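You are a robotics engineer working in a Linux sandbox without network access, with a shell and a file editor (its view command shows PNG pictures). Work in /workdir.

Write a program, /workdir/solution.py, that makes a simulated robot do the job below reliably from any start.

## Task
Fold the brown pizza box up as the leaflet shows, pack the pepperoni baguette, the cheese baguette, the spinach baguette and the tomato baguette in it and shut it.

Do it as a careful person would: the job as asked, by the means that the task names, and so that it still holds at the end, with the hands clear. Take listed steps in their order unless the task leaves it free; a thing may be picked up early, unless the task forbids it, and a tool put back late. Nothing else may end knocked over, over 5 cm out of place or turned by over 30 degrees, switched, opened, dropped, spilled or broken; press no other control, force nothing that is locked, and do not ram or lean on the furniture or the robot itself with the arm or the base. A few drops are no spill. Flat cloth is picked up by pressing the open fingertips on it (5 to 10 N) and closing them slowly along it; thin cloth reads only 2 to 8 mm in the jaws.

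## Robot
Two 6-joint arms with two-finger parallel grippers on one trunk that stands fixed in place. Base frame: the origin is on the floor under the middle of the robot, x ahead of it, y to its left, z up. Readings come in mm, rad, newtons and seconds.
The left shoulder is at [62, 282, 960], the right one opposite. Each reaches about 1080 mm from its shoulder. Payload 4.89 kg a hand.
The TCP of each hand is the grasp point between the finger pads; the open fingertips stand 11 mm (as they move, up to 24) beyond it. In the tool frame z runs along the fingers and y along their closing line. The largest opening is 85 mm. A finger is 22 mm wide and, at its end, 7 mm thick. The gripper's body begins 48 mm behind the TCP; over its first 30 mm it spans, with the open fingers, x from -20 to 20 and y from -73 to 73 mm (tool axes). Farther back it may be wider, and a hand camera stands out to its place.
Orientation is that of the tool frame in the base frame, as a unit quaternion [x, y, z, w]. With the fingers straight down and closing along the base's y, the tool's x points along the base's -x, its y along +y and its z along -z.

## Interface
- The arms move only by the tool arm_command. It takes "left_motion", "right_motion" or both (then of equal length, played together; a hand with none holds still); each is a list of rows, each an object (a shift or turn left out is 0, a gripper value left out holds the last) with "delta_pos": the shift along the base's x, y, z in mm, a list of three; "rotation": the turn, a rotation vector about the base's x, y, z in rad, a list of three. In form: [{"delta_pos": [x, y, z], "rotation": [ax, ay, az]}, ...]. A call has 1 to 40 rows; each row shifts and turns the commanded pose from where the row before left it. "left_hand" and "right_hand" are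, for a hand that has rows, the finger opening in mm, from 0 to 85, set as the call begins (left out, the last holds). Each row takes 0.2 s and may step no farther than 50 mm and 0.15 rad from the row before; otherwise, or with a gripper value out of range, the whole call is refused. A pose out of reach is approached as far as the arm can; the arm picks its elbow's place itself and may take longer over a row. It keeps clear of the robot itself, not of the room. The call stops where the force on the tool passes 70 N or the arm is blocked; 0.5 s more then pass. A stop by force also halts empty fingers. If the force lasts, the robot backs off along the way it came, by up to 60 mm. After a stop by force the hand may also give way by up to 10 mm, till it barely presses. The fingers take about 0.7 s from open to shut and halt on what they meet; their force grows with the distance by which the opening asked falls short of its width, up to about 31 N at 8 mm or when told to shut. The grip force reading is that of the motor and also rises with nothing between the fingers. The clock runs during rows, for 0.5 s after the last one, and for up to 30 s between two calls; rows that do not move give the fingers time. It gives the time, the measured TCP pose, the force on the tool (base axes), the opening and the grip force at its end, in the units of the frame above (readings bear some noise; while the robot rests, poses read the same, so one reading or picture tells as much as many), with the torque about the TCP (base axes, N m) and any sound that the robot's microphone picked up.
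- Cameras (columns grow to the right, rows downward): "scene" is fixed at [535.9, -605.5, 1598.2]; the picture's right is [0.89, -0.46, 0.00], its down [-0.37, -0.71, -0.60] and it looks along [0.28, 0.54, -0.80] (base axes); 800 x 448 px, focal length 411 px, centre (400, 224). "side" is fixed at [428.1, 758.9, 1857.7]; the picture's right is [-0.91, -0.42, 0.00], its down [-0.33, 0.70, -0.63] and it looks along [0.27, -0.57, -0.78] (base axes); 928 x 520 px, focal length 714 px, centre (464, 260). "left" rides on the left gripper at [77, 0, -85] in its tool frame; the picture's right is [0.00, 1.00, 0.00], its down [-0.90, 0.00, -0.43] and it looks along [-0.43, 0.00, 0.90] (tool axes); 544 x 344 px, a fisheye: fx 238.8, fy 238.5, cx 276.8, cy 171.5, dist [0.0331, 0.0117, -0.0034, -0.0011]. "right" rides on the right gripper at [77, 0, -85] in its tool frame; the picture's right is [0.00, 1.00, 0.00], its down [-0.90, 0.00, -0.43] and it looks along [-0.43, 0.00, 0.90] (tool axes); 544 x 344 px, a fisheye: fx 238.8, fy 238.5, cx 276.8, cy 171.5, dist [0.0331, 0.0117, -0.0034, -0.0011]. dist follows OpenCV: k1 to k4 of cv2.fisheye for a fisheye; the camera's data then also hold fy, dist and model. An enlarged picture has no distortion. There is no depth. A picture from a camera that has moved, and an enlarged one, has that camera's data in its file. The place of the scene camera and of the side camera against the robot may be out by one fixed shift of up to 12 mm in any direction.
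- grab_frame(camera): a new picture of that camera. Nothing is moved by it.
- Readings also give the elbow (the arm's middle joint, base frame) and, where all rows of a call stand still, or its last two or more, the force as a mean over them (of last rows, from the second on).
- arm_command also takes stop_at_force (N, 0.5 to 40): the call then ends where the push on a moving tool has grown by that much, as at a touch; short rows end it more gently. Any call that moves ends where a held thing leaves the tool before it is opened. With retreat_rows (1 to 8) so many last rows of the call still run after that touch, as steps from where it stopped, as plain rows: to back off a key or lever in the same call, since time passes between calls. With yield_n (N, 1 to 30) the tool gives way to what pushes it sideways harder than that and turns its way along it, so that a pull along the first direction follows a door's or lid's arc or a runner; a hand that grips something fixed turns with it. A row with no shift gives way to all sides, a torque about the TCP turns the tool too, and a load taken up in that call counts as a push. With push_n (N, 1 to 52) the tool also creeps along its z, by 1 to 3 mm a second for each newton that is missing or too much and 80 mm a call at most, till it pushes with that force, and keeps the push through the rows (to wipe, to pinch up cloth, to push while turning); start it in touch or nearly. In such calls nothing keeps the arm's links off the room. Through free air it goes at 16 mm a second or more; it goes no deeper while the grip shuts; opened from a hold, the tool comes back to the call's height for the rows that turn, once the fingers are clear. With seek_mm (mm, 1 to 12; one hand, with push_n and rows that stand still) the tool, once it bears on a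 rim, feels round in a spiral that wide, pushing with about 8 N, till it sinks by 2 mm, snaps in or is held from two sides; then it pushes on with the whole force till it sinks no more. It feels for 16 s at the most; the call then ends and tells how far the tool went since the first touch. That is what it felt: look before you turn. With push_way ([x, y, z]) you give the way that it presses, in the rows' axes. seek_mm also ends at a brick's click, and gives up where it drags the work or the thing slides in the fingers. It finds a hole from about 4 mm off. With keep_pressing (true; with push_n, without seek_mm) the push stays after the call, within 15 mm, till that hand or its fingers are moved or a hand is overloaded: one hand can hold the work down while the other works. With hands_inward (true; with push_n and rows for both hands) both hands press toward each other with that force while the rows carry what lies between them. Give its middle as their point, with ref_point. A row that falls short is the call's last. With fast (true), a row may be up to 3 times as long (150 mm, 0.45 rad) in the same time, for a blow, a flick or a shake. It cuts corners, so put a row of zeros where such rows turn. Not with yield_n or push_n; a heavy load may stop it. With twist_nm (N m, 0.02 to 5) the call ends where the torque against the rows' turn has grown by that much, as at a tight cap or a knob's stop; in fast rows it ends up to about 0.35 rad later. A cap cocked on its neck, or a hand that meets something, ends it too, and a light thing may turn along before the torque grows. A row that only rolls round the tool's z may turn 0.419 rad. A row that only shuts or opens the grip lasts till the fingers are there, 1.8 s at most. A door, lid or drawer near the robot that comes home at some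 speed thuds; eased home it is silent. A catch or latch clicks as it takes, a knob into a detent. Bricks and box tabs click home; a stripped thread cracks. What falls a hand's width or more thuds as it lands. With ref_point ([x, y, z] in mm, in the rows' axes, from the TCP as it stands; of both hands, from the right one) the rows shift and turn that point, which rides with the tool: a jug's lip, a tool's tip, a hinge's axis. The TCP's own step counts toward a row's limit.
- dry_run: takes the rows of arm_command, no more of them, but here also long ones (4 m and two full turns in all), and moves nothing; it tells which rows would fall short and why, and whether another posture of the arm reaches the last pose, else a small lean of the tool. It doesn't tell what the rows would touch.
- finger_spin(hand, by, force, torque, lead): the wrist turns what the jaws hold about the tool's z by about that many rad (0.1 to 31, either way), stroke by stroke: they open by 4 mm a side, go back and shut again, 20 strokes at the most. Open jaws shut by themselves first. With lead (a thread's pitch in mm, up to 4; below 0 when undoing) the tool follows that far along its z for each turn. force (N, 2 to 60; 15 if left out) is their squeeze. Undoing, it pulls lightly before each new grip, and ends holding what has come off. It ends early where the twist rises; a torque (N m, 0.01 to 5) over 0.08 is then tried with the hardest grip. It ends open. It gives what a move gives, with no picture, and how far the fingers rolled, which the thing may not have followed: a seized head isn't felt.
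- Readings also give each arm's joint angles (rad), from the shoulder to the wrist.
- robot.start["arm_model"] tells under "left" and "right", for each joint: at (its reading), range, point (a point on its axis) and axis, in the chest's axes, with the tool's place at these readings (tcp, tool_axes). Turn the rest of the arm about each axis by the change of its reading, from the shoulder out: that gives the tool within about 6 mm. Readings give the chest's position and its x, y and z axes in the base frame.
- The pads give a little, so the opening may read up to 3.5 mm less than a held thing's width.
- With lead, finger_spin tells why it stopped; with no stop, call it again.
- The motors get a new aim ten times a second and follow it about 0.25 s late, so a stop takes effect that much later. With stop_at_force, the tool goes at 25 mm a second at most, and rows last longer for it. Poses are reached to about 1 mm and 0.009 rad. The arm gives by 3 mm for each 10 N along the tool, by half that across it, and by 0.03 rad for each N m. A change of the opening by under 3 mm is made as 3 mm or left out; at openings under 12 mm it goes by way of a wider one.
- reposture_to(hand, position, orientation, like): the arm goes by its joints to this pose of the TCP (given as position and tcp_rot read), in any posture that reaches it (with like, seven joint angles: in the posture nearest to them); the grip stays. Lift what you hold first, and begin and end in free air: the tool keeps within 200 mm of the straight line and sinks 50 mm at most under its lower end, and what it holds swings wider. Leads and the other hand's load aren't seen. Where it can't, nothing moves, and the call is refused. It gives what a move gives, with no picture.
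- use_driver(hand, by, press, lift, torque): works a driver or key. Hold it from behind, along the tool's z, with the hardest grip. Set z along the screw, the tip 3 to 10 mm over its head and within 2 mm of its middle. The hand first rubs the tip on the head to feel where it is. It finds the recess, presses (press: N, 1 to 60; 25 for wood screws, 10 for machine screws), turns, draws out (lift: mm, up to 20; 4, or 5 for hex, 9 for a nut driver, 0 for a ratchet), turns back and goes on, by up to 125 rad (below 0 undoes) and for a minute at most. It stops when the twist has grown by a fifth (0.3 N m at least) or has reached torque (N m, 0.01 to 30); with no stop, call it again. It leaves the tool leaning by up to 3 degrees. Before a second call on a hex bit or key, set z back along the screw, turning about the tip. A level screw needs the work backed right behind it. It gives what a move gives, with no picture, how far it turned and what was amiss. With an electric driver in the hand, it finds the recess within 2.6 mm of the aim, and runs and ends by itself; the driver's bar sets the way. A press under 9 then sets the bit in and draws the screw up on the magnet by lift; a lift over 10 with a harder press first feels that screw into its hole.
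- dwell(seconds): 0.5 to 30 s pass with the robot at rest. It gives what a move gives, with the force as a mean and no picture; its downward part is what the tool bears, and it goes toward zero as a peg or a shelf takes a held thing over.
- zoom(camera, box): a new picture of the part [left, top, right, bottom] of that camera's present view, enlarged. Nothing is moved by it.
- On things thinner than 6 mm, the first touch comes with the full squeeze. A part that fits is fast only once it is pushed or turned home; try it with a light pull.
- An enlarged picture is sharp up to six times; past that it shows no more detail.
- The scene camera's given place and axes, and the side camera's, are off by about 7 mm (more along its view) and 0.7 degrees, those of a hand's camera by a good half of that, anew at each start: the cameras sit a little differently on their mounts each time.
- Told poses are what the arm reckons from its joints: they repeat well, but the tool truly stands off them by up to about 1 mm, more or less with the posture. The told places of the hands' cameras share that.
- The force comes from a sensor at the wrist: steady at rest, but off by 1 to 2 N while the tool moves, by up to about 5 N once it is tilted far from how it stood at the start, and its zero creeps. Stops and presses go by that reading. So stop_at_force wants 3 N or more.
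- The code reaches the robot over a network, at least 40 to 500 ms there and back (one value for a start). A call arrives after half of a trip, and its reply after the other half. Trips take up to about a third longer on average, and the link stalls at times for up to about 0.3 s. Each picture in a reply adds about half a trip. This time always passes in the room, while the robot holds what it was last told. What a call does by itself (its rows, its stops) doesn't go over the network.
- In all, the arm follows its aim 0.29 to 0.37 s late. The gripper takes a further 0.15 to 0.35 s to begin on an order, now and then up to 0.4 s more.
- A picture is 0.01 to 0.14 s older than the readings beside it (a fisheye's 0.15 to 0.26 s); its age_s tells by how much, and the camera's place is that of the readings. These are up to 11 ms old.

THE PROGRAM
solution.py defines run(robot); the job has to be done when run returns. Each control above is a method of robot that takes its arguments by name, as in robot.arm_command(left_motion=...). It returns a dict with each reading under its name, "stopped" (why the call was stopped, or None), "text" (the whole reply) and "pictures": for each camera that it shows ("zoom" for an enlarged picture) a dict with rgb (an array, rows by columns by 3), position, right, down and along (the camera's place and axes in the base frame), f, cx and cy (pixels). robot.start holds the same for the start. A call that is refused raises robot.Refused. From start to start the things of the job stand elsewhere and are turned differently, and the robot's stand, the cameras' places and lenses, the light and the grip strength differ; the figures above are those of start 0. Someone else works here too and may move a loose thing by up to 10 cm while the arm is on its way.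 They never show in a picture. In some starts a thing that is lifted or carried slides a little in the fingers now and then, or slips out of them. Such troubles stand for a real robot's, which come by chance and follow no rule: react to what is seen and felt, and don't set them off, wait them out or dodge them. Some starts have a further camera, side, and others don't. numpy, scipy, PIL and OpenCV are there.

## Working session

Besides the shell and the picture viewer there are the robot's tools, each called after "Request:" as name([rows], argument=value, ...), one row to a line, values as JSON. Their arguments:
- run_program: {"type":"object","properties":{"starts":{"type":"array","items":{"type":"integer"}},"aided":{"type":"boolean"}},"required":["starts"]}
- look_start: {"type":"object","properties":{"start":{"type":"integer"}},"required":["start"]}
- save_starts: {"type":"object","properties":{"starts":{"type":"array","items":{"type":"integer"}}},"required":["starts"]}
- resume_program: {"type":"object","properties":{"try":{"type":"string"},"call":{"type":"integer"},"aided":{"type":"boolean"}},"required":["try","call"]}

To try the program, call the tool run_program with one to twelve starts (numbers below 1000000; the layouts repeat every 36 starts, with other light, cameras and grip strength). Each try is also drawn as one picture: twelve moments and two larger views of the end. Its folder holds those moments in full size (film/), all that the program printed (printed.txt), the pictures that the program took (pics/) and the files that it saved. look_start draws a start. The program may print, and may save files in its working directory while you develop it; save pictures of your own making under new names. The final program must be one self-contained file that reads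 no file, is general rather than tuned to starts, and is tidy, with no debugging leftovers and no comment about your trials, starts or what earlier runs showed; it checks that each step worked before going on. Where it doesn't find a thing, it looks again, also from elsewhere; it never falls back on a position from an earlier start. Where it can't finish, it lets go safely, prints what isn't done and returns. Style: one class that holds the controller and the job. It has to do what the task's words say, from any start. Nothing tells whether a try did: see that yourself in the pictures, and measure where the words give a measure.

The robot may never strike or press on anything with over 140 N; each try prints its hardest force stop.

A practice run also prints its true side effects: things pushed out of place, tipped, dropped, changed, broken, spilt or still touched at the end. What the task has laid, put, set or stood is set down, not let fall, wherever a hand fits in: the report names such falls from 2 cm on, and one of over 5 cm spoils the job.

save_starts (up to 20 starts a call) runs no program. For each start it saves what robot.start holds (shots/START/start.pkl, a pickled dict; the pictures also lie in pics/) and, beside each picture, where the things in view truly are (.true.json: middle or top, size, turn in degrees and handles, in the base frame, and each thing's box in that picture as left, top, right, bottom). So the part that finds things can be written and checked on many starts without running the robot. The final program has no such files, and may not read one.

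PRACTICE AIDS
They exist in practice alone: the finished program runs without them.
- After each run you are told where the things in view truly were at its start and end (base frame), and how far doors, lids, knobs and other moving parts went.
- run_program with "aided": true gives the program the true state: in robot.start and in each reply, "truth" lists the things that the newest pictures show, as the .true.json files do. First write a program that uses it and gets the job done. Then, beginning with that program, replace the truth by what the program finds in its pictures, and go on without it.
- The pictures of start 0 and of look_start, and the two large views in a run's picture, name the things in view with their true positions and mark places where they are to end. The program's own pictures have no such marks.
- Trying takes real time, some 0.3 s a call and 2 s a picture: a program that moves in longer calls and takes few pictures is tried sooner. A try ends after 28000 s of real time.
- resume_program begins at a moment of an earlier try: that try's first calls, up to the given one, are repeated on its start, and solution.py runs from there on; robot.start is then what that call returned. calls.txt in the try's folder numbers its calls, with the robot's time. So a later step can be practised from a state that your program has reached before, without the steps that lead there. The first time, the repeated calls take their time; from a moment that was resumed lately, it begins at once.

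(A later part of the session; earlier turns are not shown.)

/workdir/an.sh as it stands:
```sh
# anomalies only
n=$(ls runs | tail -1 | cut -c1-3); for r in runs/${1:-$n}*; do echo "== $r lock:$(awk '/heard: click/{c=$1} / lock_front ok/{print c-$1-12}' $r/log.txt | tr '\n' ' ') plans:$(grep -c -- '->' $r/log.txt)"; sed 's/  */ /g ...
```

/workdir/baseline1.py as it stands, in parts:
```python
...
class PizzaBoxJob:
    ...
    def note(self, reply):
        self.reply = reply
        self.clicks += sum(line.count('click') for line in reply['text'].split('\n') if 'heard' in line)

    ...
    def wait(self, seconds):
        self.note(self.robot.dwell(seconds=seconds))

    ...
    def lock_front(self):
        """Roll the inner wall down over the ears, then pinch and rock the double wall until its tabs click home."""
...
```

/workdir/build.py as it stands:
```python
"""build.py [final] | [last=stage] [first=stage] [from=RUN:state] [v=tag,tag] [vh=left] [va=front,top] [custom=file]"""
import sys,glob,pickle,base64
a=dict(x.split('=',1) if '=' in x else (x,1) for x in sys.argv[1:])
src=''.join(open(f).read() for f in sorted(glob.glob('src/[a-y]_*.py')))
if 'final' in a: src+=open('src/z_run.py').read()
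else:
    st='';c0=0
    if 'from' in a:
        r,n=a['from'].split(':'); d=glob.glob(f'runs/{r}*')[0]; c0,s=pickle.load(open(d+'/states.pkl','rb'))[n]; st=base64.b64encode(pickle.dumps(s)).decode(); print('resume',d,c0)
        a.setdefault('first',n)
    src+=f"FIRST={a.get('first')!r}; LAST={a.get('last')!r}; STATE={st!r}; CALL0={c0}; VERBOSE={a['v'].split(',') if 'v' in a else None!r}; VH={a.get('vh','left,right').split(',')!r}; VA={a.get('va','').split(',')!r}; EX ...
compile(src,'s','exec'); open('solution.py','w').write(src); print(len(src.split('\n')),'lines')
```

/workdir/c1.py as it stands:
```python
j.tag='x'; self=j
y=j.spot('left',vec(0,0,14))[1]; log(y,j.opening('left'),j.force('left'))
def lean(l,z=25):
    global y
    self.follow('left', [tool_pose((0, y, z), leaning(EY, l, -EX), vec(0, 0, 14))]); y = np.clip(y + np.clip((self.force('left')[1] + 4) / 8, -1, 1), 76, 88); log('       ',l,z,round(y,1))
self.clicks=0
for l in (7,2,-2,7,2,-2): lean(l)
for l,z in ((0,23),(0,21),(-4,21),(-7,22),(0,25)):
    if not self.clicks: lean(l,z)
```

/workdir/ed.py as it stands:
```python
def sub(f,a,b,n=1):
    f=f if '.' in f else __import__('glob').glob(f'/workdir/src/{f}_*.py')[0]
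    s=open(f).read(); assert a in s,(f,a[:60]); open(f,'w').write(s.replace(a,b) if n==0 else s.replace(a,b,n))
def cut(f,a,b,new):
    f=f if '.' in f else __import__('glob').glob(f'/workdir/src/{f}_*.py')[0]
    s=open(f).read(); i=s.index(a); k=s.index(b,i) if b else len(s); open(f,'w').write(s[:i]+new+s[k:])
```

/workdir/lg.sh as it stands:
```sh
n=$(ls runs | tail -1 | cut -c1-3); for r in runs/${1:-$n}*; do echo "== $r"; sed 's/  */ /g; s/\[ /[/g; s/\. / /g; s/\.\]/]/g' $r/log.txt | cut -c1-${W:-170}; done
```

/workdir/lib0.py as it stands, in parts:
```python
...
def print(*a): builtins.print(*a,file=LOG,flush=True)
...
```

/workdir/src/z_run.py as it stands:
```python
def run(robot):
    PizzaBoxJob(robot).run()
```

Request:
run_program(starts=[1,3,4,5,6,8,10,11], aided=true)

```text
start 1: the program ran to its end; ended at 1219 s after 440 calls; force stops 0; side effects: none; picture: runs/076_start1/film.png
truly, at the start (base frame, mm): brown pizza box middle [699.0, -186.0, 741.0], turned -160.0 degrees; pepperoni baguette middle [976.0, 142.0, 757.0], turned 34.0 degrees; brown pizza box inside top [700.0, -188.0, 743.0], turned -160.0 degrees; cheese baguette middle [933.0, 210.0, 757.0], turned 29.0 degrees; spinach baguette middle [890.0, 277.0, 757.0], turned 33.0 degrees; tomato baguette middle [847.0, 345.0, 757.0], turned 31.0 degrees; brown pizza box right front ear middle [524.0, -132.0, 741.0], turned to -0.0 degrees (shut 90.0, open 0.0); brown pizza box right side middle [563.0, -237.0, 741.0], turned to 0.0 degrees (shut 90.0, open 0.0); brown pizza box front wall middle [660.0, -80.0, 741.0], turned to -0.0 degrees (shut 90.0, open 0.0); brown pizza box wall top middle [649.0, -52.0, 741.0], turned to -0.0 degrees (shut 90.0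, open 0.0); brown pizza box inner wall middle [639.0, -25.0, 741.0], turned to -0.0 degrees (shut 90.0, open 0.0); brown pizza box right back ear middle [602.0, -343.0, 741.0], turned to 0.0 degrees (shut 90.0, open 0.0); brown pizza box back wall middle [739.0, -293.0, 741.0], turned to -0.0 degrees (shut 90.0, open 0.0); brown pizza box left front ear middle [797.0, -30.0, 741.0], turned to -0.0 degrees (shut 90.0, open 0.0); brown pizza box left side middle [836.0, -136.0, 741.0], turned to 0.0 degrees (shut 90.0, open 0.0); brown pizza box right lid wing middle [651.0, -444.0, 741.0], turned to 0.0 degrees (shut 90.0, open 0.0)
truly, at the end (base frame, mm): brown pizza box middle [681.0, -143.0, 741.0], turned 159.0 degrees; pepperoni baguette middle [601.0, -118.0, 752.0], turned -113.0 degrees; brown pizza box inside top [680.0, -145.0, 743.0], turned 159.0 degrees; cheese baguette middle [754.0, -184.0, 752.0], turned 68.0 degrees; spinach baguette middle [645.0, -130.0, 752.0], turned 68.0 degrees; tomato baguette middle [701.0, -153.0, 752.0], turned 68.0 degrees
truly, parts that move: brown pizza box right front ear turns from 90 (shut) to 0 (open) degrees: -0 at the start, -27.9 to 135.6 on the way, 89.6 at the end; brown pizza box right side turns from 90 (shut) to 0 (open) degrees: 0 at the start, 0 to 146.6 on the way, 89.3 at the end; brown pizza box front wall turns from 90 (shut) to 0 (open) degrees: -0 at the start, -0 to 90.5 on the way, 89.5 at the end; brown pizza box wall top turns from 90 (shut) to 0 (open) degrees: -0 at the start, -0 to 98.8 on the way, 80 at the end; brown pizza box inner wall turns from 90 (shut) to 0 (open) degrees: -0 at the start, -1 to 109.2 on the way, 99.1 at the end; brown pizza box right back ear turns from 90 (shut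) to 0 (open) degrees: 0 at the start, -27.9 to 135.5 on the way, 89.5 at the end; brown pizza box back wall turns from 90 (shut) to 0 (open) degrees: -0 at the start, -0.1 to 90.5 on the way, 88.2 at the end; brown pizza box left front ear turns from 90 (shut) to 0 (open) degrees: -0 at the start, -27.7 to 131.9 on the way, 89.6 at the end
The box is folded, packed and shut.

start 3: the program ran to its end; ended at 1074 s after 419 calls; force stops 0; side effects: none; picture: runs/076_start3/film.png
truly, at the start (base frame, mm): brown pizza box middle [751.0, -99.0, 741.0], turned 168.0 degrees; pepperoni baguette middle [805.0, 408.0, 757.0], turned -172.0 degrees; brown pizza box inside top [751.0, -101.0, 743.0], turned 168.0 degrees; cheese baguette middle [813.0, 329.0, 757.0], turned -177.0 degrees; spinach baguette middle [821.0, 249.0, 757.0], turned -173.0 degrees; tomato baguette middle [829.0, 169.0, 757.0], turned -175.0 degrees; brown pizza box back wall middle [727.0, -210.0, 741.0], turned to -0.0 degrees (shut 90.0, open 0.0); brown pizza box lid middle [704.0, -316.0, 741.0], turned to 0.0 degrees (shut 90.0, open 0.0); brown pizza box right back ear middle [585.0, -178.0, 741.0], turned to 0.0 degrees (shut 90.0, open 0.0); brown pizza box right lid wing middle [572.0, -290.0, 741.0], turned to 0.0 degrees (shut 90.0, open 0.0); brown pizza box right side middle [609.0, -68.0, 741.0], turned to 0.0 degrees (shut 90.0, open 0.0); brown pizza box left back ear middle [870.0, -240.0, 741.0], turned to 0.0 degrees (shut 90.0, open 0.0); brown pizza box left lid wing middle [836.0, -348.0, 741.0], turned to 0.0 degrees (shut 90.0, open 0.0); brown pizza box left side middle [894.0, -130.0, 741.0], turned to 0.0 degrees (shut 90.0, open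 0.0); baguette board middle [817.0, 289.0, 744.0], turned -174.0 degrees; brown pizza box lid flap middle [682.0, -417.0, 741.0], turned to 0.0 degrees (shut 90.0, open 0.0)
truly, at the end (base frame, mm): brown pizza box middle [702.0, -104.0, 741.0], turned 159.0 degrees; pepperoni baguette middle [620.0, -80.0, 752.0], turned -114.0 degrees; brown pizza box inside top [701.0, -106.0, 743.0], turned 159.0 degrees; cheese baguette middle [781.0, -135.0, 752.0], turned -110.0 degrees; spinach baguette middle [666.0, -91.0, 752.0], turned -112.0 degrees; tomato baguette middle [722.0, -116.0, 752.0], turned -110.0 degrees
truly, parts that move: brown pizza box back wall turns from 90 (shut) to 0 (open) degrees: -0 at the start, -0.1 to 90.5 on the way, 87.7 at the end; brown pizza box lid turns from 90 (shut) to 0 (open) degrees: 0 at the start, 0 to 93.1 on the way, 93.1 at the end; brown pizza box right back ear turns from 90 (shut) to 0 (open) degrees: 0 at the start, -27.9 to 135.9 on the way, 89.6 at the end; brown pizza box right lid wing turns from 90 (shut) to 0 (open) degrees: 0 at the start, 0 to 150.4 on the way, 89.3 at the end; brown pizza box right side turns from 90 (shut) to 0 (open) degrees: 0 at the start, 0 to 146.7 on the way, 89.4 at the end; brown pizza box left back ear turns from 90 (shut) to 0 (open) degrees: 0 at the start, -23.5 to 133.4 on the way, 89.6 at the end; brown pizza box left lid wing turns from 90 (shut) to 0 (open) degrees: 0 at the start, -0.1 to 153.6 on the way, 90.9 at the end; brown pizza box left side turns from 90 (shut) to 0 (open) degrees: 0 at the start, 0 to 144.7 on the way, 88.7 at the end
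The box is folded, packed and shut.

start 4: the program ran to its end; ended at 1048 s after 415 calls; force stops 0; side effects: none; picture: runs/076_start4/film.png
truly, at the start (base frame, mm): brown pizza box middle [774.0, -271.0, 741.0], turned 165.0 degrees; pepperoni baguette middle [994.0, 202.0, 757.0], turned 110.0 degrees; brown pizza box inside top [774.0, -272.0, 743.0], turned 165.0 degrees; cheese baguette middle [918.0, 177.0, 757.0], turned 105.0 degrees; spinach baguette middle [842.0, 152.0, 757.0], turned 109.0 degrees; tomato baguette middle [766.0, 127.0, 757.0], turned 107.0 degrees; brown pizza box right back ear middle [604.0, -340.0, 741.0], turned to 0.0 degrees (shut 90.0, open 0.0); brown pizza box right side middle [634.0, -232.0, 741.0], turned to 0.0 degrees (shut 90.0, open 0.0); brown pizza box right lid wing middle [585.0, -451.0, 741.0], turned to 0.0 degrees (shut 90.0, open 0.0); brown pizza box back wall middle [744.0, -380.0, 741.0], turned to -0.0 degrees (shut 90.0, open 0.0); baguette board middle [880.0, 164.0, 744.0], turned 108.0 degrees; brown pizza box right front ear middle [664.0, -123.0, 741.0], turned to -0.0 degrees (shut 90.0, open 0.0); brown pizza box lid middle [716.0, -484.0, 741.0], turned to 0.0 degrees (shut 90.0, open 0.0); brown pizza box front wall middle [805.0, -161.0, 741.0], turned to -0.0 degrees (shut 90.0, open 0.0); brown pizza box lid flap middle [688.0, -584.0, 741.0], turned to 0.0 degrees (shut 90.0, open 0.0); brown pizza box wall top middle [812.0, -132.0, 741.0], turned to -0.0 degrees (shut 90.0, open 0.0)
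truly, at the end (base frame, mm): brown pizza box middle [685.0, -130.0, 741.0], turned 150.0 degrees; pepperoni baguette middle [610.0, -89.0, 752.0], turned 62.0 degrees; brown pizza box inside top [684.0, -131.0, 743.0], turned 150.0 degrees; cheese baguette middle [758.0, -175.0, 752.0], turned 59.0 degrees; spinach baguette middle [651.0, -110.0, 752.0], turned 60.0 degrees; tomato baguette middle [704.0, -143.0, 752.0], turned 58.0 degrees
truly, parts that move: brown pizza box right back ear turns from 90 (shut) to 0 (open) degrees: 0 at the start, -27.9 to 133.7 on the way, 89.5 at the end; brown pizza box right side turns from 90 (shut) to 0 (open) degrees: 0 at the start, 0 to 146.7 on the way, 89.3 at the end; brown pizza box right lid wing turns from 90 (shut) to 0 (open) degrees: 0 at the start, 0 to 152.5 on the way, 90.8 at the end; brown pizza box back wall turns from 90 (shut) to 0 (open) degrees: -0 at the start, -0 to 90.5 on the way, 88.3 at the end; brown pizza box right front ear turns from 90 (shut) to 0 (open) degrees: -0 at the start, -27.9 to 136.2 on the way, 89.6 at the end; brown pizza box lid turns from 90 (shut) to 0 (open) degrees: 0 at the start, 0 to 92.4 on the way, 92.4 at the end; brown pizza box front wall turns from 90 (shut) to 0 (open) degrees: -0 at the start, -0 to 90.6 on the way, 89.5 at the end; brown pizza box lid flap turns from 90 (shut) to 0 (open) degrees: 0 at the start, -9.7 to 102.6 on the way, 87.5 at the end
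The box is folded, packed and shut.

start 5: the program ran to its end; ended at 702 s after 354 calls; force stops 0; side effects: none; picture: runs/076_start5/film.png
truly, at the start (base frame, mm): brown pizza box middle [811.0, -95.0, 741.0], turned -170.0 degrees; pepperoni baguette middle [969.0, 177.0, 757.0], turned 63.0 degrees; brown pizza box inside top [811.0, -96.0, 743.0], turned -170.0 degrees; cheese baguette middle [898.0, 215.0, 757.0], turned 58.0 degrees; spinach baguette middle [828.0, 253.0, 757.0], turned 62.0 degrees; tomato baguette middle [758.0, 292.0, 757.0], turned 60.0 degrees; brown pizza box right side middle [668.0, -120.0, 741.0], turned to 0.0 degrees (shut 90.0, open 0.0); brown pizza box right back ear middle [687.0, -231.0, 741.0], turned to 0.0 degrees (shut 90.0, open 0.0); brown pizza box right front ear middle [648.0, -9.0, 741.0], turned to -0.0 degrees (shut 90.0, open 0.0); baguette board middle [863.0, 234.0, 744.0], turned 61.0 degrees; brown pizza box right lid wing middle [716.0, -339.0, 741.0], turned to 0.0 degrees (shut 90.0, open 0.0); brown pizza box back wall middle [830.0, -206.0, 741.0], turned to -0.0 degrees (shut 90.0, open 0.0); brown pizza box inner wall middle [782.0, 75.0, 741.0], turned to -0.0 degrees (shut 90.0, open 0.0); brown pizza box front wall middle [792.0, 17.0, 741.0], turned to -0.0 degrees (shut 90.0, open 0.0); brown pizza box lid middle [849.0, -313.0, 741.0], turned to 0.0 degrees (shut 90.0, open 0.0); brown pizza box wall top middle [787.0, 46.0, 741.0], turned to -0.0 degrees (shut 90.0, open 0.0)
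truly, at the end (base frame, mm): brown pizza box middle [743.0, -119.0, 741.0], turned -168.0 degrees; pepperoni baguette middle [969.0, 177.0, 757.0], turned 63.0 degrees; brown pizza box inside top [743.0, -121.0, 743.0], turned -168.0 degrees; cheese baguette middle [898.0, 215.0, 757.0], turned 58.0 degrees; spinach baguette middle [828.0, 253.0, 757.0], turned 62.0 degrees; tomato baguette middle [758.0, 292.0, 757.0], turned 60.0 degrees; brown pizza box back wall middle [765.0, -230.0, 742.0], turned to 0.1 degrees (shut 90.0, open 0.0); brown pizza box right back ear middle [671.0, -224.0, 770.0], turned to 79.1 degrees (shut 90.0, open 0.0); brown pizza box left back ear middle [851.0, -188.0, 770.0], turned to 77.6 degrees (shut 90.0, open 0.0); brown pizza box inner wall middle [723.0, -23.0, 796.0], turned to 55.5 degrees (shut 90.0, open 0.0); brown pizza box wall top middle [718.0, 2.0, 783.0], turned to 56.9 degrees (shut 90.0, open 0.0); brown pizza box right side middle [625.0, -143.0, 768.0], turned to 86.8 degrees (shut 90.0, open 0.0); brown pizza box left side middle [861.0, -95.0, 768.0], turned to 85.4 degrees (shut 90.0, open 0.0); brown pizza box front wall middle [721.0, -16.0, 760.0], turned to 45.3 degrees (shut 90.0, open 0.0); brown pizza box left front ear middle [815.0, -15.0, 770.0], turned to 82.3 degrees (shut 90.0, open 0.0); brown pizza box right front ear middle [636.0, -53.0, 770.0], turned to 83.7 degrees (shut 90.0, open 0.0)
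truly, parts that move: brown pizza box right side turns from 90 (shut) to 0 (open) degrees: 0 at the start, 0 to 146.4 on the way, 86.8 at the end; brown pizza box right back ear turns from 90 (shut) to 0 (open) degrees: 0 at the start, -27.9 to 135.5 on the way, 79.1 at the end; brown pizza box right front ear turns from 90 (shut) to 0 (open) degrees: -0 at the start, -27.9 to 135.5 on the way, 83.7 at the end; brown pizza box right lid wing turns from 90 (shut) to 0 (open) degrees: 0 at the start, 0 to 0 on the way, 0 at the end; brown pizza box back wall turns from 90 (shut) to 0 (open) degrees: -0 at the start, -0 to 0.9 on the way, 0.1 at the end; brown pizza box inner wall turns from 90 (shut) to 0 (open) degrees: -0 at the start, -1.1 to 94.1 on the way, 55.5 at the end; brown pizza box front wall turns from 90 (shut) to 0 (open) degrees: -0 at the start, -0 to 90.5 on the way, 45.3 at the end; brown pizza box lid turns from 90 (shut) to 0 (open) degrees: 0 at the start, -1.1 to 0 on the way, -0.1 at the end
Stopped: the inner wall is not locked. Not done: the front wall, the back wall, the lid's wings and flap, packing the baguettes, shutting the box.

start 6: the program ran to its end; ended at 1011 s after 408 calls; force stops 0; side effects: none; picture: runs/076_start6/film.png
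truly, at the start (base frame, mm): brown pizza box middle [792.0, -128.0, 741.0], turned -173.0 degrees; pepperoni baguette middle [918.0, 368.0, 757.0], turned 135.0 degrees; brown pizza box inside top [793.0, -130.0, 743.0], turned -173.0 degrees; cheese baguette middle [860.0, 313.0, 757.0], turned 130.0 degrees; spinach baguette middle [801.0, 259.0, 757.0], turned 134.0 degrees; tomato baguette middle [743.0, 204.0, 757.0], turned 132.0 degrees; brown pizza box right side middle [648.0, -145.0, 741.0], turned to 0.0 degrees (shut 90.0, open 0.0); brown pizza box right front ear middle [635.0, -34.0, 741.0], turned to -0.0 degrees (shut 90.0, open 0.0); brown pizza box right back ear middle [661.0, -257.0, 741.0], turned to 0.0 degrees (shut 90.0, open 0.0); brown pizza box front wall middle [779.0, -16.0, 741.0], turned to -0.0 degrees (shut 90.0, open 0.0); brown pizza box wall top middle [775.0, 14.0, 741.0], turned to -0.0 degrees (shut 90.0, open 0.0); brown pizza box inner wall middle [772.0, 43.0, 741.0], turned to -0.0 degrees (shut 90.0, open 0.0); brown pizza box right lid wing middle [685.0, -367.0, 741.0], turned to 0.0 degrees (shut 90.0, open 0.0); brown pizza box back wall middle [806.0, -241.0, 741.0], turned to -0.0 degrees (shut 90.0, open 0.0); baguette board middle [830.0, 286.0, 744.0], turned 133.0 degrees
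truly, at the end (base frame, mm): brown pizza box middle [720.0, -107.0, 741.0], turned 165.0 degrees; pepperoni baguette middle [637.0, -88.0, 752.0], turned 75.0 degrees; cheese baguette middle [801.0, -133.0, 752.0], turned 75.0 degrees; spinach baguette middle [681.0, -101.0, 752.0], turned 74.0 degrees; tomato baguette middle [742.0, -115.0, 752.0], turned 75.0 degrees
truly, parts that move: brown pizza box right side turns from 90 (shut) to 0 (open) degrees: 0 at the start, 0 to 146.6 on the way, 89.4 at the end; brown pizza box right front ear turns from 90 (shut) to 0 (open) degrees: -0 at the start, -27.9 to 136.4 on the way, 89.6 at the end; brown pizza box right back ear turns from 90 (shut) to 0 (open) degrees: 0 at the start, -27.9 to 135.7 on the way, 89.6 at the end; brown pizza box front wall turns from 90 (shut) to 0 (open) degrees: -0 at the start, -0 to 90.5 on the way, 89.5 at the end; brown pizza box wall top turns from 90 (shut) to 0 (open) degrees: -0 at the start, -0 to 98.6 on the way, 80.9 at the end; brown pizza box inner wall turns from 90 (shut) to 0 (open) degrees: -0 at the start, -1.5 to 109.3 on the way, 98.2 at the end; brown pizza box right lid wing turns from 90 (shut) to 0 (open) degrees: 0 at the start, -0.2 to 153 on the way, 90.3 at the end; brown pizza box back wall turns from 90 (shut) to 0 (open) degrees: -0 at the start, -0 to 90.5 on the way, 87.7 at the end
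The box is folded, packed and shut.

start 8: the program ran to its end; ended at 1054 s after 425 calls; force stops 0; side effects: none; picture: runs/076_start8/film.png
truly, at the start (base frame, mm): brown pizza box middle [742.0, -119.0, 741.0], turned 177.0 degrees; pepperoni baguette middle [926.0, 369.0, 757.0], turned 130.0 degrees; brown pizza box inside top [742.0, -120.0, 743.0], turned 177.0 degrees; cheese baguette middle [863.0, 319.0, 757.0], turned 125.0 degrees; spinach baguette middle [800.0, 269.0, 757.0], turned 129.0 degrees; tomato baguette middle [737.0, 220.0, 757.0], turned 127.0 degrees; brown pizza box back wall middle [737.0, -232.0, 741.0], turned to -0.0 degrees (shut 90.0, open 0.0); brown pizza box right back ear middle [592.0, -224.0, 741.0], turned to 0.0 degrees (shut 90.0, open 0.0); brown pizza box lid middle [732.0, -340.0, 741.0], turned to 0.0 degrees (shut 90.0, open 0.0); brown pizza box right lid wing middle [597.0, -337.0, 741.0], turned to 0.0 degrees (shut 90.0, open 0.0); brown pizza box right side middle [597.0, -112.0, 741.0], turned to 0.0 degrees (shut 90.0, open 0.0); brown pizza box lid flap middle [727.0, -443.0, 741.0], turned to 0.0 degrees (shut 90.0, open 0.0); brown pizza box left back ear middle [882.0, -238.0, 741.0], turned to 0.0 degrees (shut 90.0, open 0.0); brown pizza box left lid wing middle [867.0, -350.0, 741.0], turned to 0.0 degrees (shut 90.0, open 0.0); baguette board middle [831.0, 294.0, 744.0], turned 128.0 degrees; brown pizza box left side middle [888.0, -126.0, 741.0], turned to 0.0 degrees (shut 90.0, open 0.0)
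truly, at the end (base frame, mm): brown pizza box middle [693.0, -120.0, 741.0], turned 162.0 degrees; pepperoni baguette middle [612.0, -98.0, 752.0], turned 70.0 degrees; cheese baguette middle [771.0, -153.0, 752.0], turned 71.0 degrees; spinach baguette middle [657.0, -110.0, 752.0], turned 71.0 degrees; tomato baguette middle [714.0, -131.0, 752.0], turned 72.0 degrees
truly, parts that move: brown pizza box back wall turns from 90 (shut) to 0 (open) degrees: -0 at the start, -0.2 to 90.5 on the way, 87.7 at the end; brown pizza box right back ear turns from 90 (shut) to 0 (open) degrees: 0 at the start, -27.9 to 136.8 on the way, 89.6 at the end; brown pizza box lid turns from 90 (shut) to 0 (open) degrees: 0 at the start, 0 to 92.9 on the way, 92.9 at the end; brown pizza box right lid wing turns from 90 (shut) to 0 (open) degrees: 0 at the start, 0 to 153.9 on the way, 90.9 at the end; brown pizza box right side turns from 90 (shut) to 0 (open) degrees: 0 at the start, 0 to 146.8 on the way, 89.4 at the end; brown pizza box lid flap turns from 90 (shut) to 0 (open) degrees: 0 at the start, -12.6 to 103.5 on the way, 86.9 at the end; brown pizza box left back ear turns from 90 (shut) to 0 (open) degrees: 0 at the start, -27.9 to 134.6 on the way, 89.6 at the end; brown pizza box left lid wing turns from 90 (shut) to 0 (open) degrees: 0 at the start, -0.2 to 155 on the way, 91.5 at the end
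The box is folded, packed and shut.

start 10: the program ran to its end; ended at 1037 s after 410 calls; force stops 0; side effects: none; picture: runs/076_start10/film.png
truly, at the start (base frame, mm): brown pizza box middle [786.0, -150.0, 741.0], turned -172.0 degrees; pepperoni baguette middle [747.0, 209.0, 757.0], turned -49.0 degrees; brown pizza box inside top [787.0, -152.0, 743.0], turned -172.0 degrees; cheese baguette middle [809.0, 260.0, 757.0], turned -54.0 degrees; spinach baguette middle [871.0, 310.0, 757.0], turned -50.0 degrees; tomato baguette middle [933.0, 361.0, 757.0], turned -52.0 degrees; brown pizza box right side middle [642.0, -171.0, 741.0], turned to 0.0 degrees (shut 90.0, open 0.0); brown pizza box right back ear middle [658.0, -282.0, 741.0], turned to 0.0 degrees (shut 90.0, open 0.0); brown pizza box right front ear middle [626.0, -59.0, 741.0], turned to -0.0 degrees (shut 90.0, open 0.0); brown pizza box right lid wing middle [684.0, -392.0, 741.0], turned to 0.0 degrees (shut 90.0, open 0.0); brown pizza box back wall middle [802.0, -262.0, 741.0], turned to -0.0 degrees (shut 90.0, open 0.0); baguette board middle [840.0, 285.0, 744.0], turned -51.0 degrees; brown pizza box front wall middle [770.0, -38.0, 741.0], turned to -0.0 degrees (shut 90.0, open 0.0); brown pizza box wall top middle [766.0, -8.0, 741.0], turned to -0.0 degrees (shut 90.0, open 0.0); brown pizza box lid middle [817.0, -369.0, 741.0], turned to 0.0 degrees (shut 90.0, open 0.0); brown pizza box inner wall middle [762.0, 21.0, 741.0], turned to -0.0 degrees (shut 90.0, open 0.0)
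truly, at the end (base frame, mm): brown pizza box middle [689.0, -133.0, 741.0], turned 152.0 degrees; pepperoni baguette middle [612.0, -100.0, 752.0], turned -121.0 degrees; brown pizza box inside top [688.0, -135.0, 743.0], turned 152.0 degrees; cheese baguette middle [763.0, -175.0, 752.0], turned -117.0 degrees; spinach baguette middle [655.0, -117.0, 752.0], turned -120.0 degrees; tomato baguette middle [708.0, -147.0, 752.0], turned -118.0 degrees
truly, parts that move: brown pizza box right side turns from 90 (shut) to 0 (open) degrees: 0 at the start, 0 to 146 on the way, 89.4 at the end; brown pizza box right back ear turns from 90 (shut) to 0 (open) degrees: 0 at the start, -27.3 to 133.5 on the way, 89.6 at the end; brown pizza box right front ear turns from 90 (shut) to 0 (open) degrees: -0 at the start, -27.3 to 135.5 on the way, 89.6 at the end; brown pizza box right lid wing turns from 90 (shut) to 0 (open) degrees: 0 at the start, 0 to 154 on the way, 91.3 at the end; brown pizza box back wall turns from 90 (shut) to 0 (open) degrees: -0 at the start, -0 to 90.5 on the way, 87.7 at the end; brown pizza box front wall turns from 90 (shut) to 0 (open) degrees: -0 at the start, -0 to 90.5 on the way, 89.5 at the end; brown pizza box wall top turns from 90 (shut) to 0 (open) degrees: -0 at the start, -0 to 98.7 on the way, 80.2 at the end; brown pizza box lid turns from 90 (shut) to 0 (open) degrees: 0 at the start, 0 to 93.2 on the way, 93.2 at the end
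The box is folded, packed and shut.

start 11: the program ran to its end; ended at 1108 s after 462 calls; force stops 1, the hardest at 110 N; side effects: baguette board was pushed out of place; picture: runs/076_start11/film.png
truly, at the start (base frame, mm): brown pizza box middle [784.0, -180.0, 741.0], turned 166.0 degrees; pepperoni baguette middle [686.0, 139.0, 757.0], turned -79.0 degrees; brown pizza box inside top [784.0, -182.0, 743.0], turned 166.0 degrees; cheese baguette middle [765.0, 152.0, 757.0], turned -84.0 degrees; spinach baguette middle [844.0, 165.0, 757.0], turned -80.0 degrees; tomato baguette middle [923.0, 177.0, 757.0], turned -82.0 degrees; brown pizza box right back ear middle [616.0, -253.0, 741.0], turned to 0.0 degrees (shut 90.0, open 0.0); brown pizza box right lid wing middle [598.0, -365.0, 741.0], turned to 0.0 degrees (shut 90.0, open 0.0); brown pizza box right side middle [643.0, -144.0, 741.0], turned to 0.0 degrees (shut 90.0, open 0.0); brown pizza box back wall middle [757.0, -290.0, 741.0], turned to -0.0 degrees (shut 90.0, open 0.0); brown pizza box lid middle [730.0, -395.0, 741.0], turned to 0.0 degrees (shut 90.0, open 0.0); brown pizza box right front ear middle [671.0, -35.0, 741.0], turned to -0.0 degrees (shut 90.0, open 0.0); baguette board middle [805.0, 158.0, 744.0], turned -81.0 degrees; brown pizza box lid flap middle [705.0, -495.0, 741.0], turned to 0.0 degrees (shut 90.0, open 0.0); brown pizza box front wall middle [812.0, -70.0, 741.0], turned to -0.0 degrees (shut 90.0, open 0.0); brown pizza box wall top middle [820.0, -41.0, 741.0], turned to -0.0 degrees (shut 90.0, open 0.0)
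truly, at the end (base frame, mm): brown pizza box middle [775.0, 34.0, 741.0], turned 167.0 degrees; pepperoni baguette middle [690.0, 50.0, 752.0], turned -103.0 degrees; brown pizza box inside top [775.0, 32.0, 743.0], turned 167.0 degrees; cheese baguette middle [854.0, 4.0, 752.0], turned -103.0 degrees; spinach baguette middle [736.0, 40.0, 752.0], turned -104.0 degrees; tomato baguette middle [795.0, 25.0, 752.0], turned -104.0 degrees; brown pizza box wall top middle [795.0, 115.0, 795.0], turned to 82.4 degrees (shut 90.0, open 0.0); brown pizza box inner wall middle [794.0, 111.0, 769.0], turned to 96.7 degrees (shut 90.0, open 0.0); brown pizza box front wall middle [796.0, 118.0, 768.0], turned to 89.5 degrees (shut 90.0, open 0.0); baguette board middle [828.0, 211.0, 744.0], turned -99.0 degrees; brown pizza box right front ear middle [707.0, 136.0, 769.0], turned to 89.6 degrees (shut 90.0, open 0.0); brown pizza box right side middle [659.0, 62.0, 768.0], turned to 89.0 degrees (shut 90.0, open 0.0); brown pizza box left front ear middle [883.0, 94.0, 769.0], turned to 89.6 degrees (shut 90.0, open 0.0); brown pizza box left side middle [892.0, 6.0, 768.0], turned to 89.0 degrees (shut 90.0, open 0.0); brown pizza box right back ear middle [667.0, -31.0, 769.0], turned to 80.0 degrees (shut 90.0, open 0.0); brown pizza box left back ear middle [843.0, -75.0, 769.0], turned to 77.4 degrees (shut 90.0, open 0.0)
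truly, parts that move: brown pizza box right back ear turns from 90 (shut) to 0 (open) degrees: 0 at the start, -27.9 to 136.8 on the way, 80 at the end; brown pizza box right lid wing turns from 90 (shut) to 0 (open) degrees: 0 at the start, -0.3 to 145.6 on the way, 74.9 at the end; brown pizza box right side turns from 90 (shut) to 0 (open) degrees: 0 at the start, 0 to 146.9 on the way, 89 at the end; brown pizza box back wall turns from 90 (shut) to 0 (open) degrees: -0 at the start, -0 to 90.6 on the way, 18.1 at the end; brown pizza box lid turns from 90 (shut) to 0 (open) degrees: 0 at the start, 0 to 86.9 on the way, 42.9 at the end; brown pizza box right front ear turns from 90 (shut) to 0 (open) degrees: -0 at the start, -27.9 to 136.7 on the way, 89.6 at the end; brown pizza box lid flap turns from 90 (shut) to 0 (open) degrees: 0 at the start, -11.8 to 121.7 on the way, 65.8 at the end; brown pizza box front wall turns from 90 (shut) to 0 (open) degrees: -0 at the start, -0 to 90.5 on the way, 89.5 at the end
Stopped: the lid is not shut. Not done: shutting the box.
```

```bash
cd /workdir; W=230 sh an.sh 076
```

```text
== runs/076_start1 lock:41  plans:4
 loc v64 pack_one sh=0.94 mv=7 err=[-2.6 -6.2 -0.4]
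end 440 s-=89 s+=89 e-+=90 e++=90 e--=90 e+-=90 front=90 top=80 inner=99 back=88 lid=92 flap=88 w-=90 w+=92 pep[-84 -5 12] -2 che[83 -12 12] -1 spi[-38 -1 12] -1 tom[22 -2 12] -1
== runs/076_start10 lock:11  plans:4
 loc v78 lower_lid sh=0.89 mv=7 err=[-2.8 -4.9 0 ]
end 410 s-=89 s+=89 e-+=90 e++=90 e--=90 e+-=90 front=90 top=80 inner=99 back=88 lid=93 flap=87 w-=91 w+=91 pep[-83 -7 12] -3 che[85 -2 12] 1 spi[-38 -2 12] -2 tom[23 -3 12] -0
== runs/076_start11 lock:23  plans:7
 loc v66 pack_one sh=0.98 mv=7 err=[-2.3 -6 -0.6]
 loc v81 lower_lid sh=0.47 mv=7 err=[-27.2 -112.1 0.5]
 407 lower_lid FAIL v80:34/38,18/13 v81:50/18,59/44,86/66 s-=89 s+=88 e-+=90 e++=90 e--=80 e+-=78 front=90 top=80 inner=99 back=18 lid=44 flap=66 w-=75 w+=92
 loc v84 lower_lid sh=0.72 mv=110 err=[-2.9 -5.3 -0.2]
 439 stopped in row 14 (right hand): the arm was blocked; the commanded pose is now the measure
 lower_lid BLOCKED stopped in row 14 (right hand): the arm was blocked; the commanded pose is now the measured one v84:22/18,143/44
 loc v86 lower_lid sh=0.74 mv=4 err=[-2 -3.5 -0.1]
 452 stopped in row 16 (right hand): the force on the tool passed its limit at 110 N (the readi
 lower_lid BLOCKED stopped in row 16 (right hand): the force on the tool passed its limit at 110 N (the readings are from after the stop); the command v86:106/18,92/43,87/66
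end 462 s-=89 s+=89 e-+=90 e++=90 e--=80 e+-=77 front=90 top=82 inner=97 back=18 lid=43 flap=66 w-=75 w+=92 pep[-87 -4 12] 1 che[83 -11 12] 1 spi[-40 -3 12] -0 tom[21 -4 12] -0
== runs/076_start3 lock:11  plans:4
 369 pack_oneto FAIL lean=0 o=62 m=3 tom e=-1,-1,1 seen=-1.00 pep[-81 -6 12] -1 che[81 -2 12] 1 spi[-34 -1 12] -2 s-=89 s+=89 e-+=90 e++=90 e--=85 e+-=85 front=90 top=80 inner=99 back=40 lid=12 flap=56 w-=90 w+=92
end 419 s-=89 s+=89 e-+=90 e++=90 e--=90 e+-=90 front=90 top=80 inner=99 back=88 lid=93 flap=87 w-=89 w+=91 pep[-85 -7 12] -3 che[85 -1 12] 1 spi[-38 -1 12] -1 tom[23 -4 12] 1
== runs/076_start4 lock:14  plans:7
 loc v34 set_up sh=0.77 mv=5 err=[3.6 -1.2 -0.7]
end 415 s-=89 s+=89 e-+=90 e++=90 e--=90 e+-=90 front=90 top=80 inner=99 back=88 lid=92 flap=88 w-=91 w+=88 pep[-85 -2 12] 3 che[86 -2 12] -0 spi[-39 0 12] 1 tom[23 -2 12] -1
== runs/076_start5 lock: plans:1
 135 lock_front FAIL H H s-=87 s+=85 e-+=85 e++=84 e--=79 e+-=78 front=51 top=57 inner=36
 207 lock_front FAIL H H s-=87 s+=85 e-+=85 e++=84 e--=79 e+-=78 front=51 top=56 inner=56 back=1
 279 lock_front FAIL H s-=87 s+=85 e-+=84 e++=82 e--=79 e+-=78 front=45 top=57 inner=56 lid=-1
end 354 s-=87 s+=85 e-+=84 e++=82 e--=79 e+-=78 front=45 top=57 inner=56 
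== runs/076_start6 lock:10  plans:5
end 408 s-=89 s+=89 e-+=90 e++=90 e--=90 e+-=90 front=90 top=81 inner=98 back=88 lid=93 flap=87 w-=90 w+=92 pep[-85 -3 12] -0 che[85 -4 12] -0 spi[-39 -4 12] -1 tom[23 -2 12] -0
== runs/076_start8 lock:6  plans:6
 loc v29 set_up sh=1.00 mv=4 err=[-0.9 4.1 -0.3]
end 425 s-=89 s+=89 e-+=90 e++=90 e--=90 e+-=90 front=90 top=81 inner=98 back=88 lid=93 flap=87 w-=91 w+=92 pep[-84 -4 12] -1 che[84 -7 12] -0 spi[-37 -2 12] -0 tom[23 -4 12] 1
```

```bash
cd /workdir && W=200 sh lg.sh 076_start5; W=200 sh lg.sh 076_start11 | tail -22; python build.py from=076_start5:lock_front v=x vh=left,right va=inner,top,front custom=c1.py; python build.py from=076_start11:lower_lid
```

```text
== runs/076_start5
0 survey done t=14 err [3.7 -2.9 0.2] [814.9 -97.7 10 ]
12 calibrate_hands done t=49 err [0.6 -0.2 -0.1]
 31 fold_side-1 ok edge[2.2 0 -1.1] pre=3.8 v17:86/86 
 plan [814.9 -93.3 10.1]->[739.9 -118.3 10.1] v=157 m=25 [] 4.7s
 65 fold_side1 ok edge[-0.8 0 -1.2] pre=4.8 v22:87/85 
26 fold_sides done t=193 err [0.8 0.3 -0.1]
 80 fold_earri1-1 ok v24:80/78 
 88 fold_earri-1-1 ok v26:80/79 
 104 fold_earle-11 ok v29:80/79 
 112 fold_earle11 ok v31:80/78 
80 fold_ears done t=315 err [-0.9 0.2 -0.3]
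 120 raise_front ok edge[0 -0.8 1.3] pre=4.8 v33:42/43,47/44 
 135 lock_front FAIL H H s-=87 s+=85 e-+=85 e++=84 e--=79 e+-=78 front=51 top=57 inner=36
 207 lock_front FAIL H H s-=87 s+=85 e-+=85 e++=84 e--=79 e+-=78 front=51 top=56 inner=56 back=1
 279 lock_front FAIL H s-=87 s+=85 e-+=84 e++=82 e--=79 e+-=78 front=45 top=57 inner=56 lid=-1
end 354 s-=87 s+=85 e-+=84 e++=82 e--=79 e+-=78 front=45 top=57 inner=56 
 plan [761.2 -208.6 7.7]->[761.2 -208.6 -27.3] v=183 m=24 [] 0.6s
 plan [761.5 -209.5 -27.4]->[761.5 -209.5 -27.4] v=183 m=24 [] 0.6s
 266 fold_wing1 ok v49:39/40,14/13 v51:40/42,15/22,92/92 
 plan [760.3 -210.7 -28.7]->[760.3 -210.7 -28.7] v=182 m=15 [] 0.6s
 301 fold_flap ok v54:39/41,16/22 v56:34/38,20/14,55/55 
213 fold_lid done t=756 err [-2 0.7 0.1]
 plan [761.4 -209.3 -28.5]->[736.4 -84.3 -14.5] v=159 m=25 [25] 0.6s
 331 pack_onepe ok lean=0 o=62 m=3 pep e=0,-1,1 seen=0.80 
 loc v66 pack_one sh=0.98 mv=7 err=[-2.3 -6 -0.6]
 351 pack_onech ok lean=0 o=62 m=3 che e=-0,0,0 seen=0.86 
 371 pack_onesp ok lean=0 o=62 m=3 spi e=0,-1,-1 seen=0.97 
 391 pack_oneto ok lean=0 o=62 m=3 tom e=1,0,1 seen=0.59 
318 pack done t=976 err [-1.3 0.6 -0.1]
 loc v81 lower_lid sh=0.47 mv=7 err=[-27.2 -112.1 0.5]
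 407 lower_lid FAIL v80:34/38,18/13 v81:50/18,59/44,86/66 s-=89 s+=88 e-+=90 e++=90 e--=80 e+-=78 front=90 top=80 inner=99 back=18 lid=44 flap=66 w-=75 w+=92
 loc v84 lower_lid sh=0.72 mv=110 err=[-2.9 -5.3 -0.2]
 439 stopped in row 14 (right hand): the arm was blocked; the commanded pose is now the measure
 lower_lid BLOCKED stopped in row 14 (right hand): the arm was blocked; the commanded pose is now the measured one v84:22/18,143/44
 loc v86 lower_lid sh=0.74 mv=4 err=[-2 -3.5 -0.1]
 452 stopped in row 16 (right hand): the force on the tool passed its limit at 110 N (the readi
 lower_lid BLOCKED stopped in row 16 (right hand): the force on the tool passed its limit at 110 N (the readings are from after the stop); the command v86:106/18,92/43,87/66
end 462 s-=89 s+=89 e-+=90 e++=90 e--=80 e+-=77 front=90 top=82 inner=97 back=18 lid=43 flap=66 w-=75 w+=92 pep[-87 -4 12] 1 che[83 -11 12] 1 spi[-40 -3 12] -0 tom[21 -4 12] -0
resume runs/076_start5 135
1500 lines
resume runs/076_start11 407
1500 lines
```

```bash
cd /workdir && cat > c1.py <<'E'
j.tag='x'
j.lock_front()
E
python - <<'E'
from ed import *
E
python build.py from=076_start5:lock_front v=x vh=left va=inner,top,front custom=c1.py
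```

```text
resume runs/076_start5 135
1500 lines
```

Request:
resume_program(try="076_start5", call=135, aided=true)

```text
start 5: the program ran to its end; ended at 397 s after 25 calls; force stops 0; side effects: snack box is still touched; picture: runs/077_start5/film.png
truly, at the start (base frame, mm): brown pizza box middle [811.0, -95.0, 741.0], turned -170.0 degrees; pepperoni baguette middle [969.0, 177.0, 757.0], turned 63.0 degrees; brown pizza box inside top [811.0, -96.0, 743.0], turned -170.0 degrees; cheese baguette middle [898.0, 215.0, 757.0], turned 58.0 degrees; spinach baguette middle [828.0, 253.0, 757.0], turned 62.0 degrees; tomato baguette middle [758.0, 292.0, 757.0], turned 60.0 degrees; brown pizza box right side middle [668.0, -120.0, 741.0], turned to 0.0 degrees (shut 90.0, open 0.0); brown pizza box right back ear middle [687.0, -231.0, 741.0], turned to 0.0 degrees (shut 90.0, open 0.0); brown pizza box right front ear middle [648.0, -9.0, 741.0], turned to -0.0 degrees (shut 90.0, open 0.0); baguette board middle [863.0, 234.0, 744.0], turned 61.0 degrees; brown pizza box right lid wing middle [716.0, -339.0, 741.0], turned to 0.0 degrees (shut 90.0, open 0.0); brown pizza box back wall middle [830.0, -206.0, 741.0], turned to -0.0 degrees (shut 90.0, open 0.0); brown pizza box inner wall middle [782.0, 75.0, 741.0], turned to -0.0 degrees (shut 90.0, open 0.0); brown pizza box front wall middle [792.0, 17.0, 741.0], turned to -0.0 degrees (shut 90.0, open 0.0); brown pizza box lid middle [849.0, -313.0, 741.0], turned to 0.0 degrees (shut 90.0, open 0.0); brown pizza box wall top middle [787.0, 46.0, 741.0], turned to -0.0 degrees (shut 90.0, open 0.0)
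truly, at the end (base frame, mm): brown pizza box middle [744.0, -121.0, 741.0], turned -170.0 degrees; pepperoni baguette middle [969.0, 177.0, 757.0], turned 63.0 degrees; brown pizza box inside top [744.0, -122.0, 743.0], turned -170.0 degrees; cheese baguette middle [898.0, 215.0, 757.0], turned 58.0 degrees; spinach baguette middle [828.0, 253.0, 757.0], turned 62.0 degrees; tomato baguette middle [758.0, 292.0, 757.0], turned 60.0 degrees; brown pizza box back wall middle [764.0, -232.0, 741.0], turned to 0.0 degrees (shut 90.0, open 0.0); brown pizza box right back ear middle [671.0, -224.0, 768.0], turned to 79.4 degrees (shut 90.0, open 0.0); brown pizza box wall top middle [729.0, -38.0, 795.0], turned to 80.4 degrees (shut 90.0, open 0.0); brown pizza box left back ear middle [849.0, -192.0, 768.0], turned to 78.0 degrees (shut 90.0, open 0.0); brown pizza box inner wall middle [729.0, -42.0, 770.0], turned to 98.7 degrees (shut 90.0, open 0.0); brown pizza box front wall middle [728.0, -35.0, 768.0], turned to 89.5 degrees (shut 90.0, open 0.0); brown pizza box left side middle [861.0, -99.0, 768.0], turned to 89.9 degrees (shut 90.0, open 0.0); brown pizza box right side middle [627.0, -142.0, 768.0], turned to 90.0 degrees (shut 90.0, open 0.0); brown pizza box right front ear middle [640.0, -55.0, 768.0], turned to 89.6 degrees (shut 90.0, open 0.0); brown pizza box left front ear middle [817.0, -22.0, 768.0], turned to 89.6 degrees (shut 90.0, open 0.0)
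truly, parts that move: brown pizza box right side turns from 90 (shut) to 0 (open) degrees: 0 at the start, 0 to 146.4 on the way, 90 at the end; brown pizza box right back ear turns from 90 (shut) to 0 (open) degrees: 0 at the start, -27.9 to 135.5 on the way, 79.4 at the end; brown pizza box right front ear turns from 90 (shut) to 0 (open) degrees: -0 at the start, -27.9 to 135.5 on the way, 89.6 at the end; brown pizza box right lid wing turns from 90 (shut) to 0 (open) degrees: 0 at the start, 0 to 0 on the way, 0 at the end; brown pizza box back wall turns from 90 (shut) to 0 (open) degrees: -0 at the start, -0 to -0 on the way, 0 at the end; brown pizza box inner wall turns from 90 (shut) to 0 (open) degrees: -0 at the start, -1.1 to 109.1 on the way, 98.7 at the end; brown pizza box front wall turns from 90 (shut) to 0 (open) degrees: -0 at the start, -0 to 90.5 on the way, 89.5 at the end; brown pizza box lid turns from 90 (shut) to 0 (open) degrees: 0 at the start, 0 to 0 on the way, -0 at the end
```

```bash
cd /workdir; cut -c1-140 runs/077_start5/log.txt; sed -n '134,160p' runs/076_start5/calls.txt | awk '{printf "%s:%s ", $1, $2}'; echo; sed -n '1,200p' runs/077_start5/calls.txt | tail -27 | awk '{printf "%s:%s ", $1, $2}'; ls runs/076_start5/film
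```

```text
  . 1 l [  0.4 204.4 116. ] F[-1.2 -1.1 -0.9] o58.9 front=43 top=44 inner=1 [127.   94.5]
  . 2 l [ -0.1 205.1  51.5] F[-1.1 -0.5 -0.8] o58.9 front=43 top=44 inner=1 [127.   94.5]
  . 3 l [ 0.3 94.5 71. ] F[-1.8  0.6 -0.8] o58.3 front=77 top=57 inner=3 [56.8 92. ]
  . 4 l [ 0.3 79.  63.1] F[-1.9  0.8  1.6] o50.8 front=81 top=68 inner=7 [43.  78.1]
  . 5 l [ 0.4 78.5 58.7] F[-2.7  0.5  6.7] o36.9 front=81 top=75 inner=10 [39.8 69. ]
  . 6 l [ 0.4 79.  52.7] F[-1.3  1.2  9.4] o24.8 front=86 top=87 inner=10 [33.1 53.2]
  . 7 l [ 0.6 78.3 47.7] F[-1.5  1.2 15. ] o22.0 front=89 top=98 inner=14 [33.9 36.5]
  . 8 l [ 0.6 75.8 31.3] F[-0.1 -2.4  5.7] o27.3 front=89 top=97 inner=44 [48.5 15.4]
  . 9 l [ 0.1 74.2 17.8] F[ 0.  -2.1  5.1] o34.7 front=89 top=97 inner=50 [53.3 11.9]
  . 10 l [ 0.2 76.6 13.8] F[ 1.9 -7.6  1.9] o24.5 front=89 top=97 inner=63 [62.5  7. ]
  . 11 l [ 0.  79.  13.3] F[-0.5 -7.3  6.6] o20.1 front=89 top=83 inner=83 [67.9  6.9]
  . 12 l [ 0.  79.2 13.4] F[-0.4 -6.4  6.5] o19.2 front=89 top=82 inner=85 [68.5  6.9]
  . 13 l [ 0.3 81.4 14. ] F[-0.9  3.2  0.6] o13.9 front=89 top=71 inner=103 [75.   6.7]
  . 14 l [ 0.2 80.8 14.3] F[ 0.8 -3.2  0.4] o15.2 front=89 top=69 inner=104 [74.   7.1]
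  . 15 l [ 0.3 82.2 14.2] F[0.2 2.1 0.4] o12.1 front=90 top=70 inner=106 [77.1  6.6]
  . 16 l [ 0.3 83.5 13.8] F[0.  2.3 2.1] o9.3 front=90 top=71 inner=109 [80.2  6.4]
  . 17 l [ 0.2 82.6 13.9] F[ 3.1 -6.3 -0.8] o12.1 front=90 top=70 inner=109 [79.2  6.6]
  . 18 l [ 0.2 83.6 13.4] F[ 0.4 -0.1 -1.2] o9.6 front=90 top=76 inner=104 [80.3  5.9]
  . 19 l [ 0.2 83.9 13.3] F[ 0.4 -1.7 -1. ] o9.6 front=90 top=78 inner=102 [80.3  5.6]
  . 20 l [ 0.3 84.  13.5] F[-1.3 -2.8  6.5] o9.3 front=90 top=78 inner=102 [80.2  5.6]
    21 heard: click, click
  . 21 l [ 0.1 84.1 13.3] F[-2.3  1.8  6.2] o9.9 front=90 top=80 inner=101 [80.2  5.4]
  . 22 l [ 0.3 84.6 13. ] F[-0.9  0.9  4.7] o11.5 front=90 top=80 inner=100 [80.2  5.3]
  . 23 l [ 0.6 83.8 12.6] F[ 0.6 -8.1 -2.9] o9.3 front=90 top=80 inner=100 [80.4  5.4]
  . 24 l [ 0.7 83.2 13.8] F[-0.  -0.7  0. ] o30.4 front=90 top=80 inner=99 [79.1  5.4]
  . 25 l [  0.3  85.7 126.5] F[-0.  -0.8 -0.1] o30.4 front=90 top=80 inner=99 [79.1  5.4]
end 160 s-=90 s+=90 e-+=90 e++=90 e--=79 e+-=78 front=90 top=80 inner=99 
134:352.6 135:352.7 136:357.0 137:358.6 138:362.6 139:364.3 140:365.7 141:368.1 142:369.5 143:371.1 144:372.8 145:374.6 146:376.6 147:378.0 148:380.0 149:381.3 150:382.7 151:384.1 152:385.4 153:386.8 154:388.2 155:389.5 156:390.9 157:392.3 158:393.6 159:395.0 160:396.3 
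134:352.6 135:352.7 136:355.2 137:356.7 138:360.7 139:362.5 140:363.8 141:365.9 142:367.4 143:369.2 144:371.0 145:372.3 146:374.4 147:376.3 148:378.4 149:379.7 150:381.8 151:383.1 152:384.5 153:385.9 154:387.2 155:388.6 156:390.0 157:391.3 158:392.7 159:395.5 160:397.0 00_0s.png
01_27s.png
02_65s.png
03_93s.png
04_123s.png
05_160s.png
06_230s.png
07_297s.png
08_369s.png
09_457s.png
10_596s.png
11_702s.png
```

```bash
cd /workdir && python - <<'E'
import cv2,numpy as np
a=[cv2.imread(f'runs/076_start5/film/{n}.png') for n in ('08_369s','09_457s')]
print(a[0].shape)
cv2.imwrite('v/a.png',np.hstack([cv2.resize(x[x.shape[0]//6:x.shape[0]*3//4,x.shape[1]*3//10:x.shape[1]*7//10],None,fx=1.8,fy=1.8,interpolation=cv2.INTER_CUBIC) for x in a]))
E
cat > c1.py <<'E'
j.tag='x'; j.note(robot.start); j.wait(0.5)
E
python build.py from=076_start5:lock_front v=x vh=left va=inner,top,front,e-+,e++ custom=c1.py
```

```text
(400, 640, 3)
resume runs/076_start5 135
1500 lines
```

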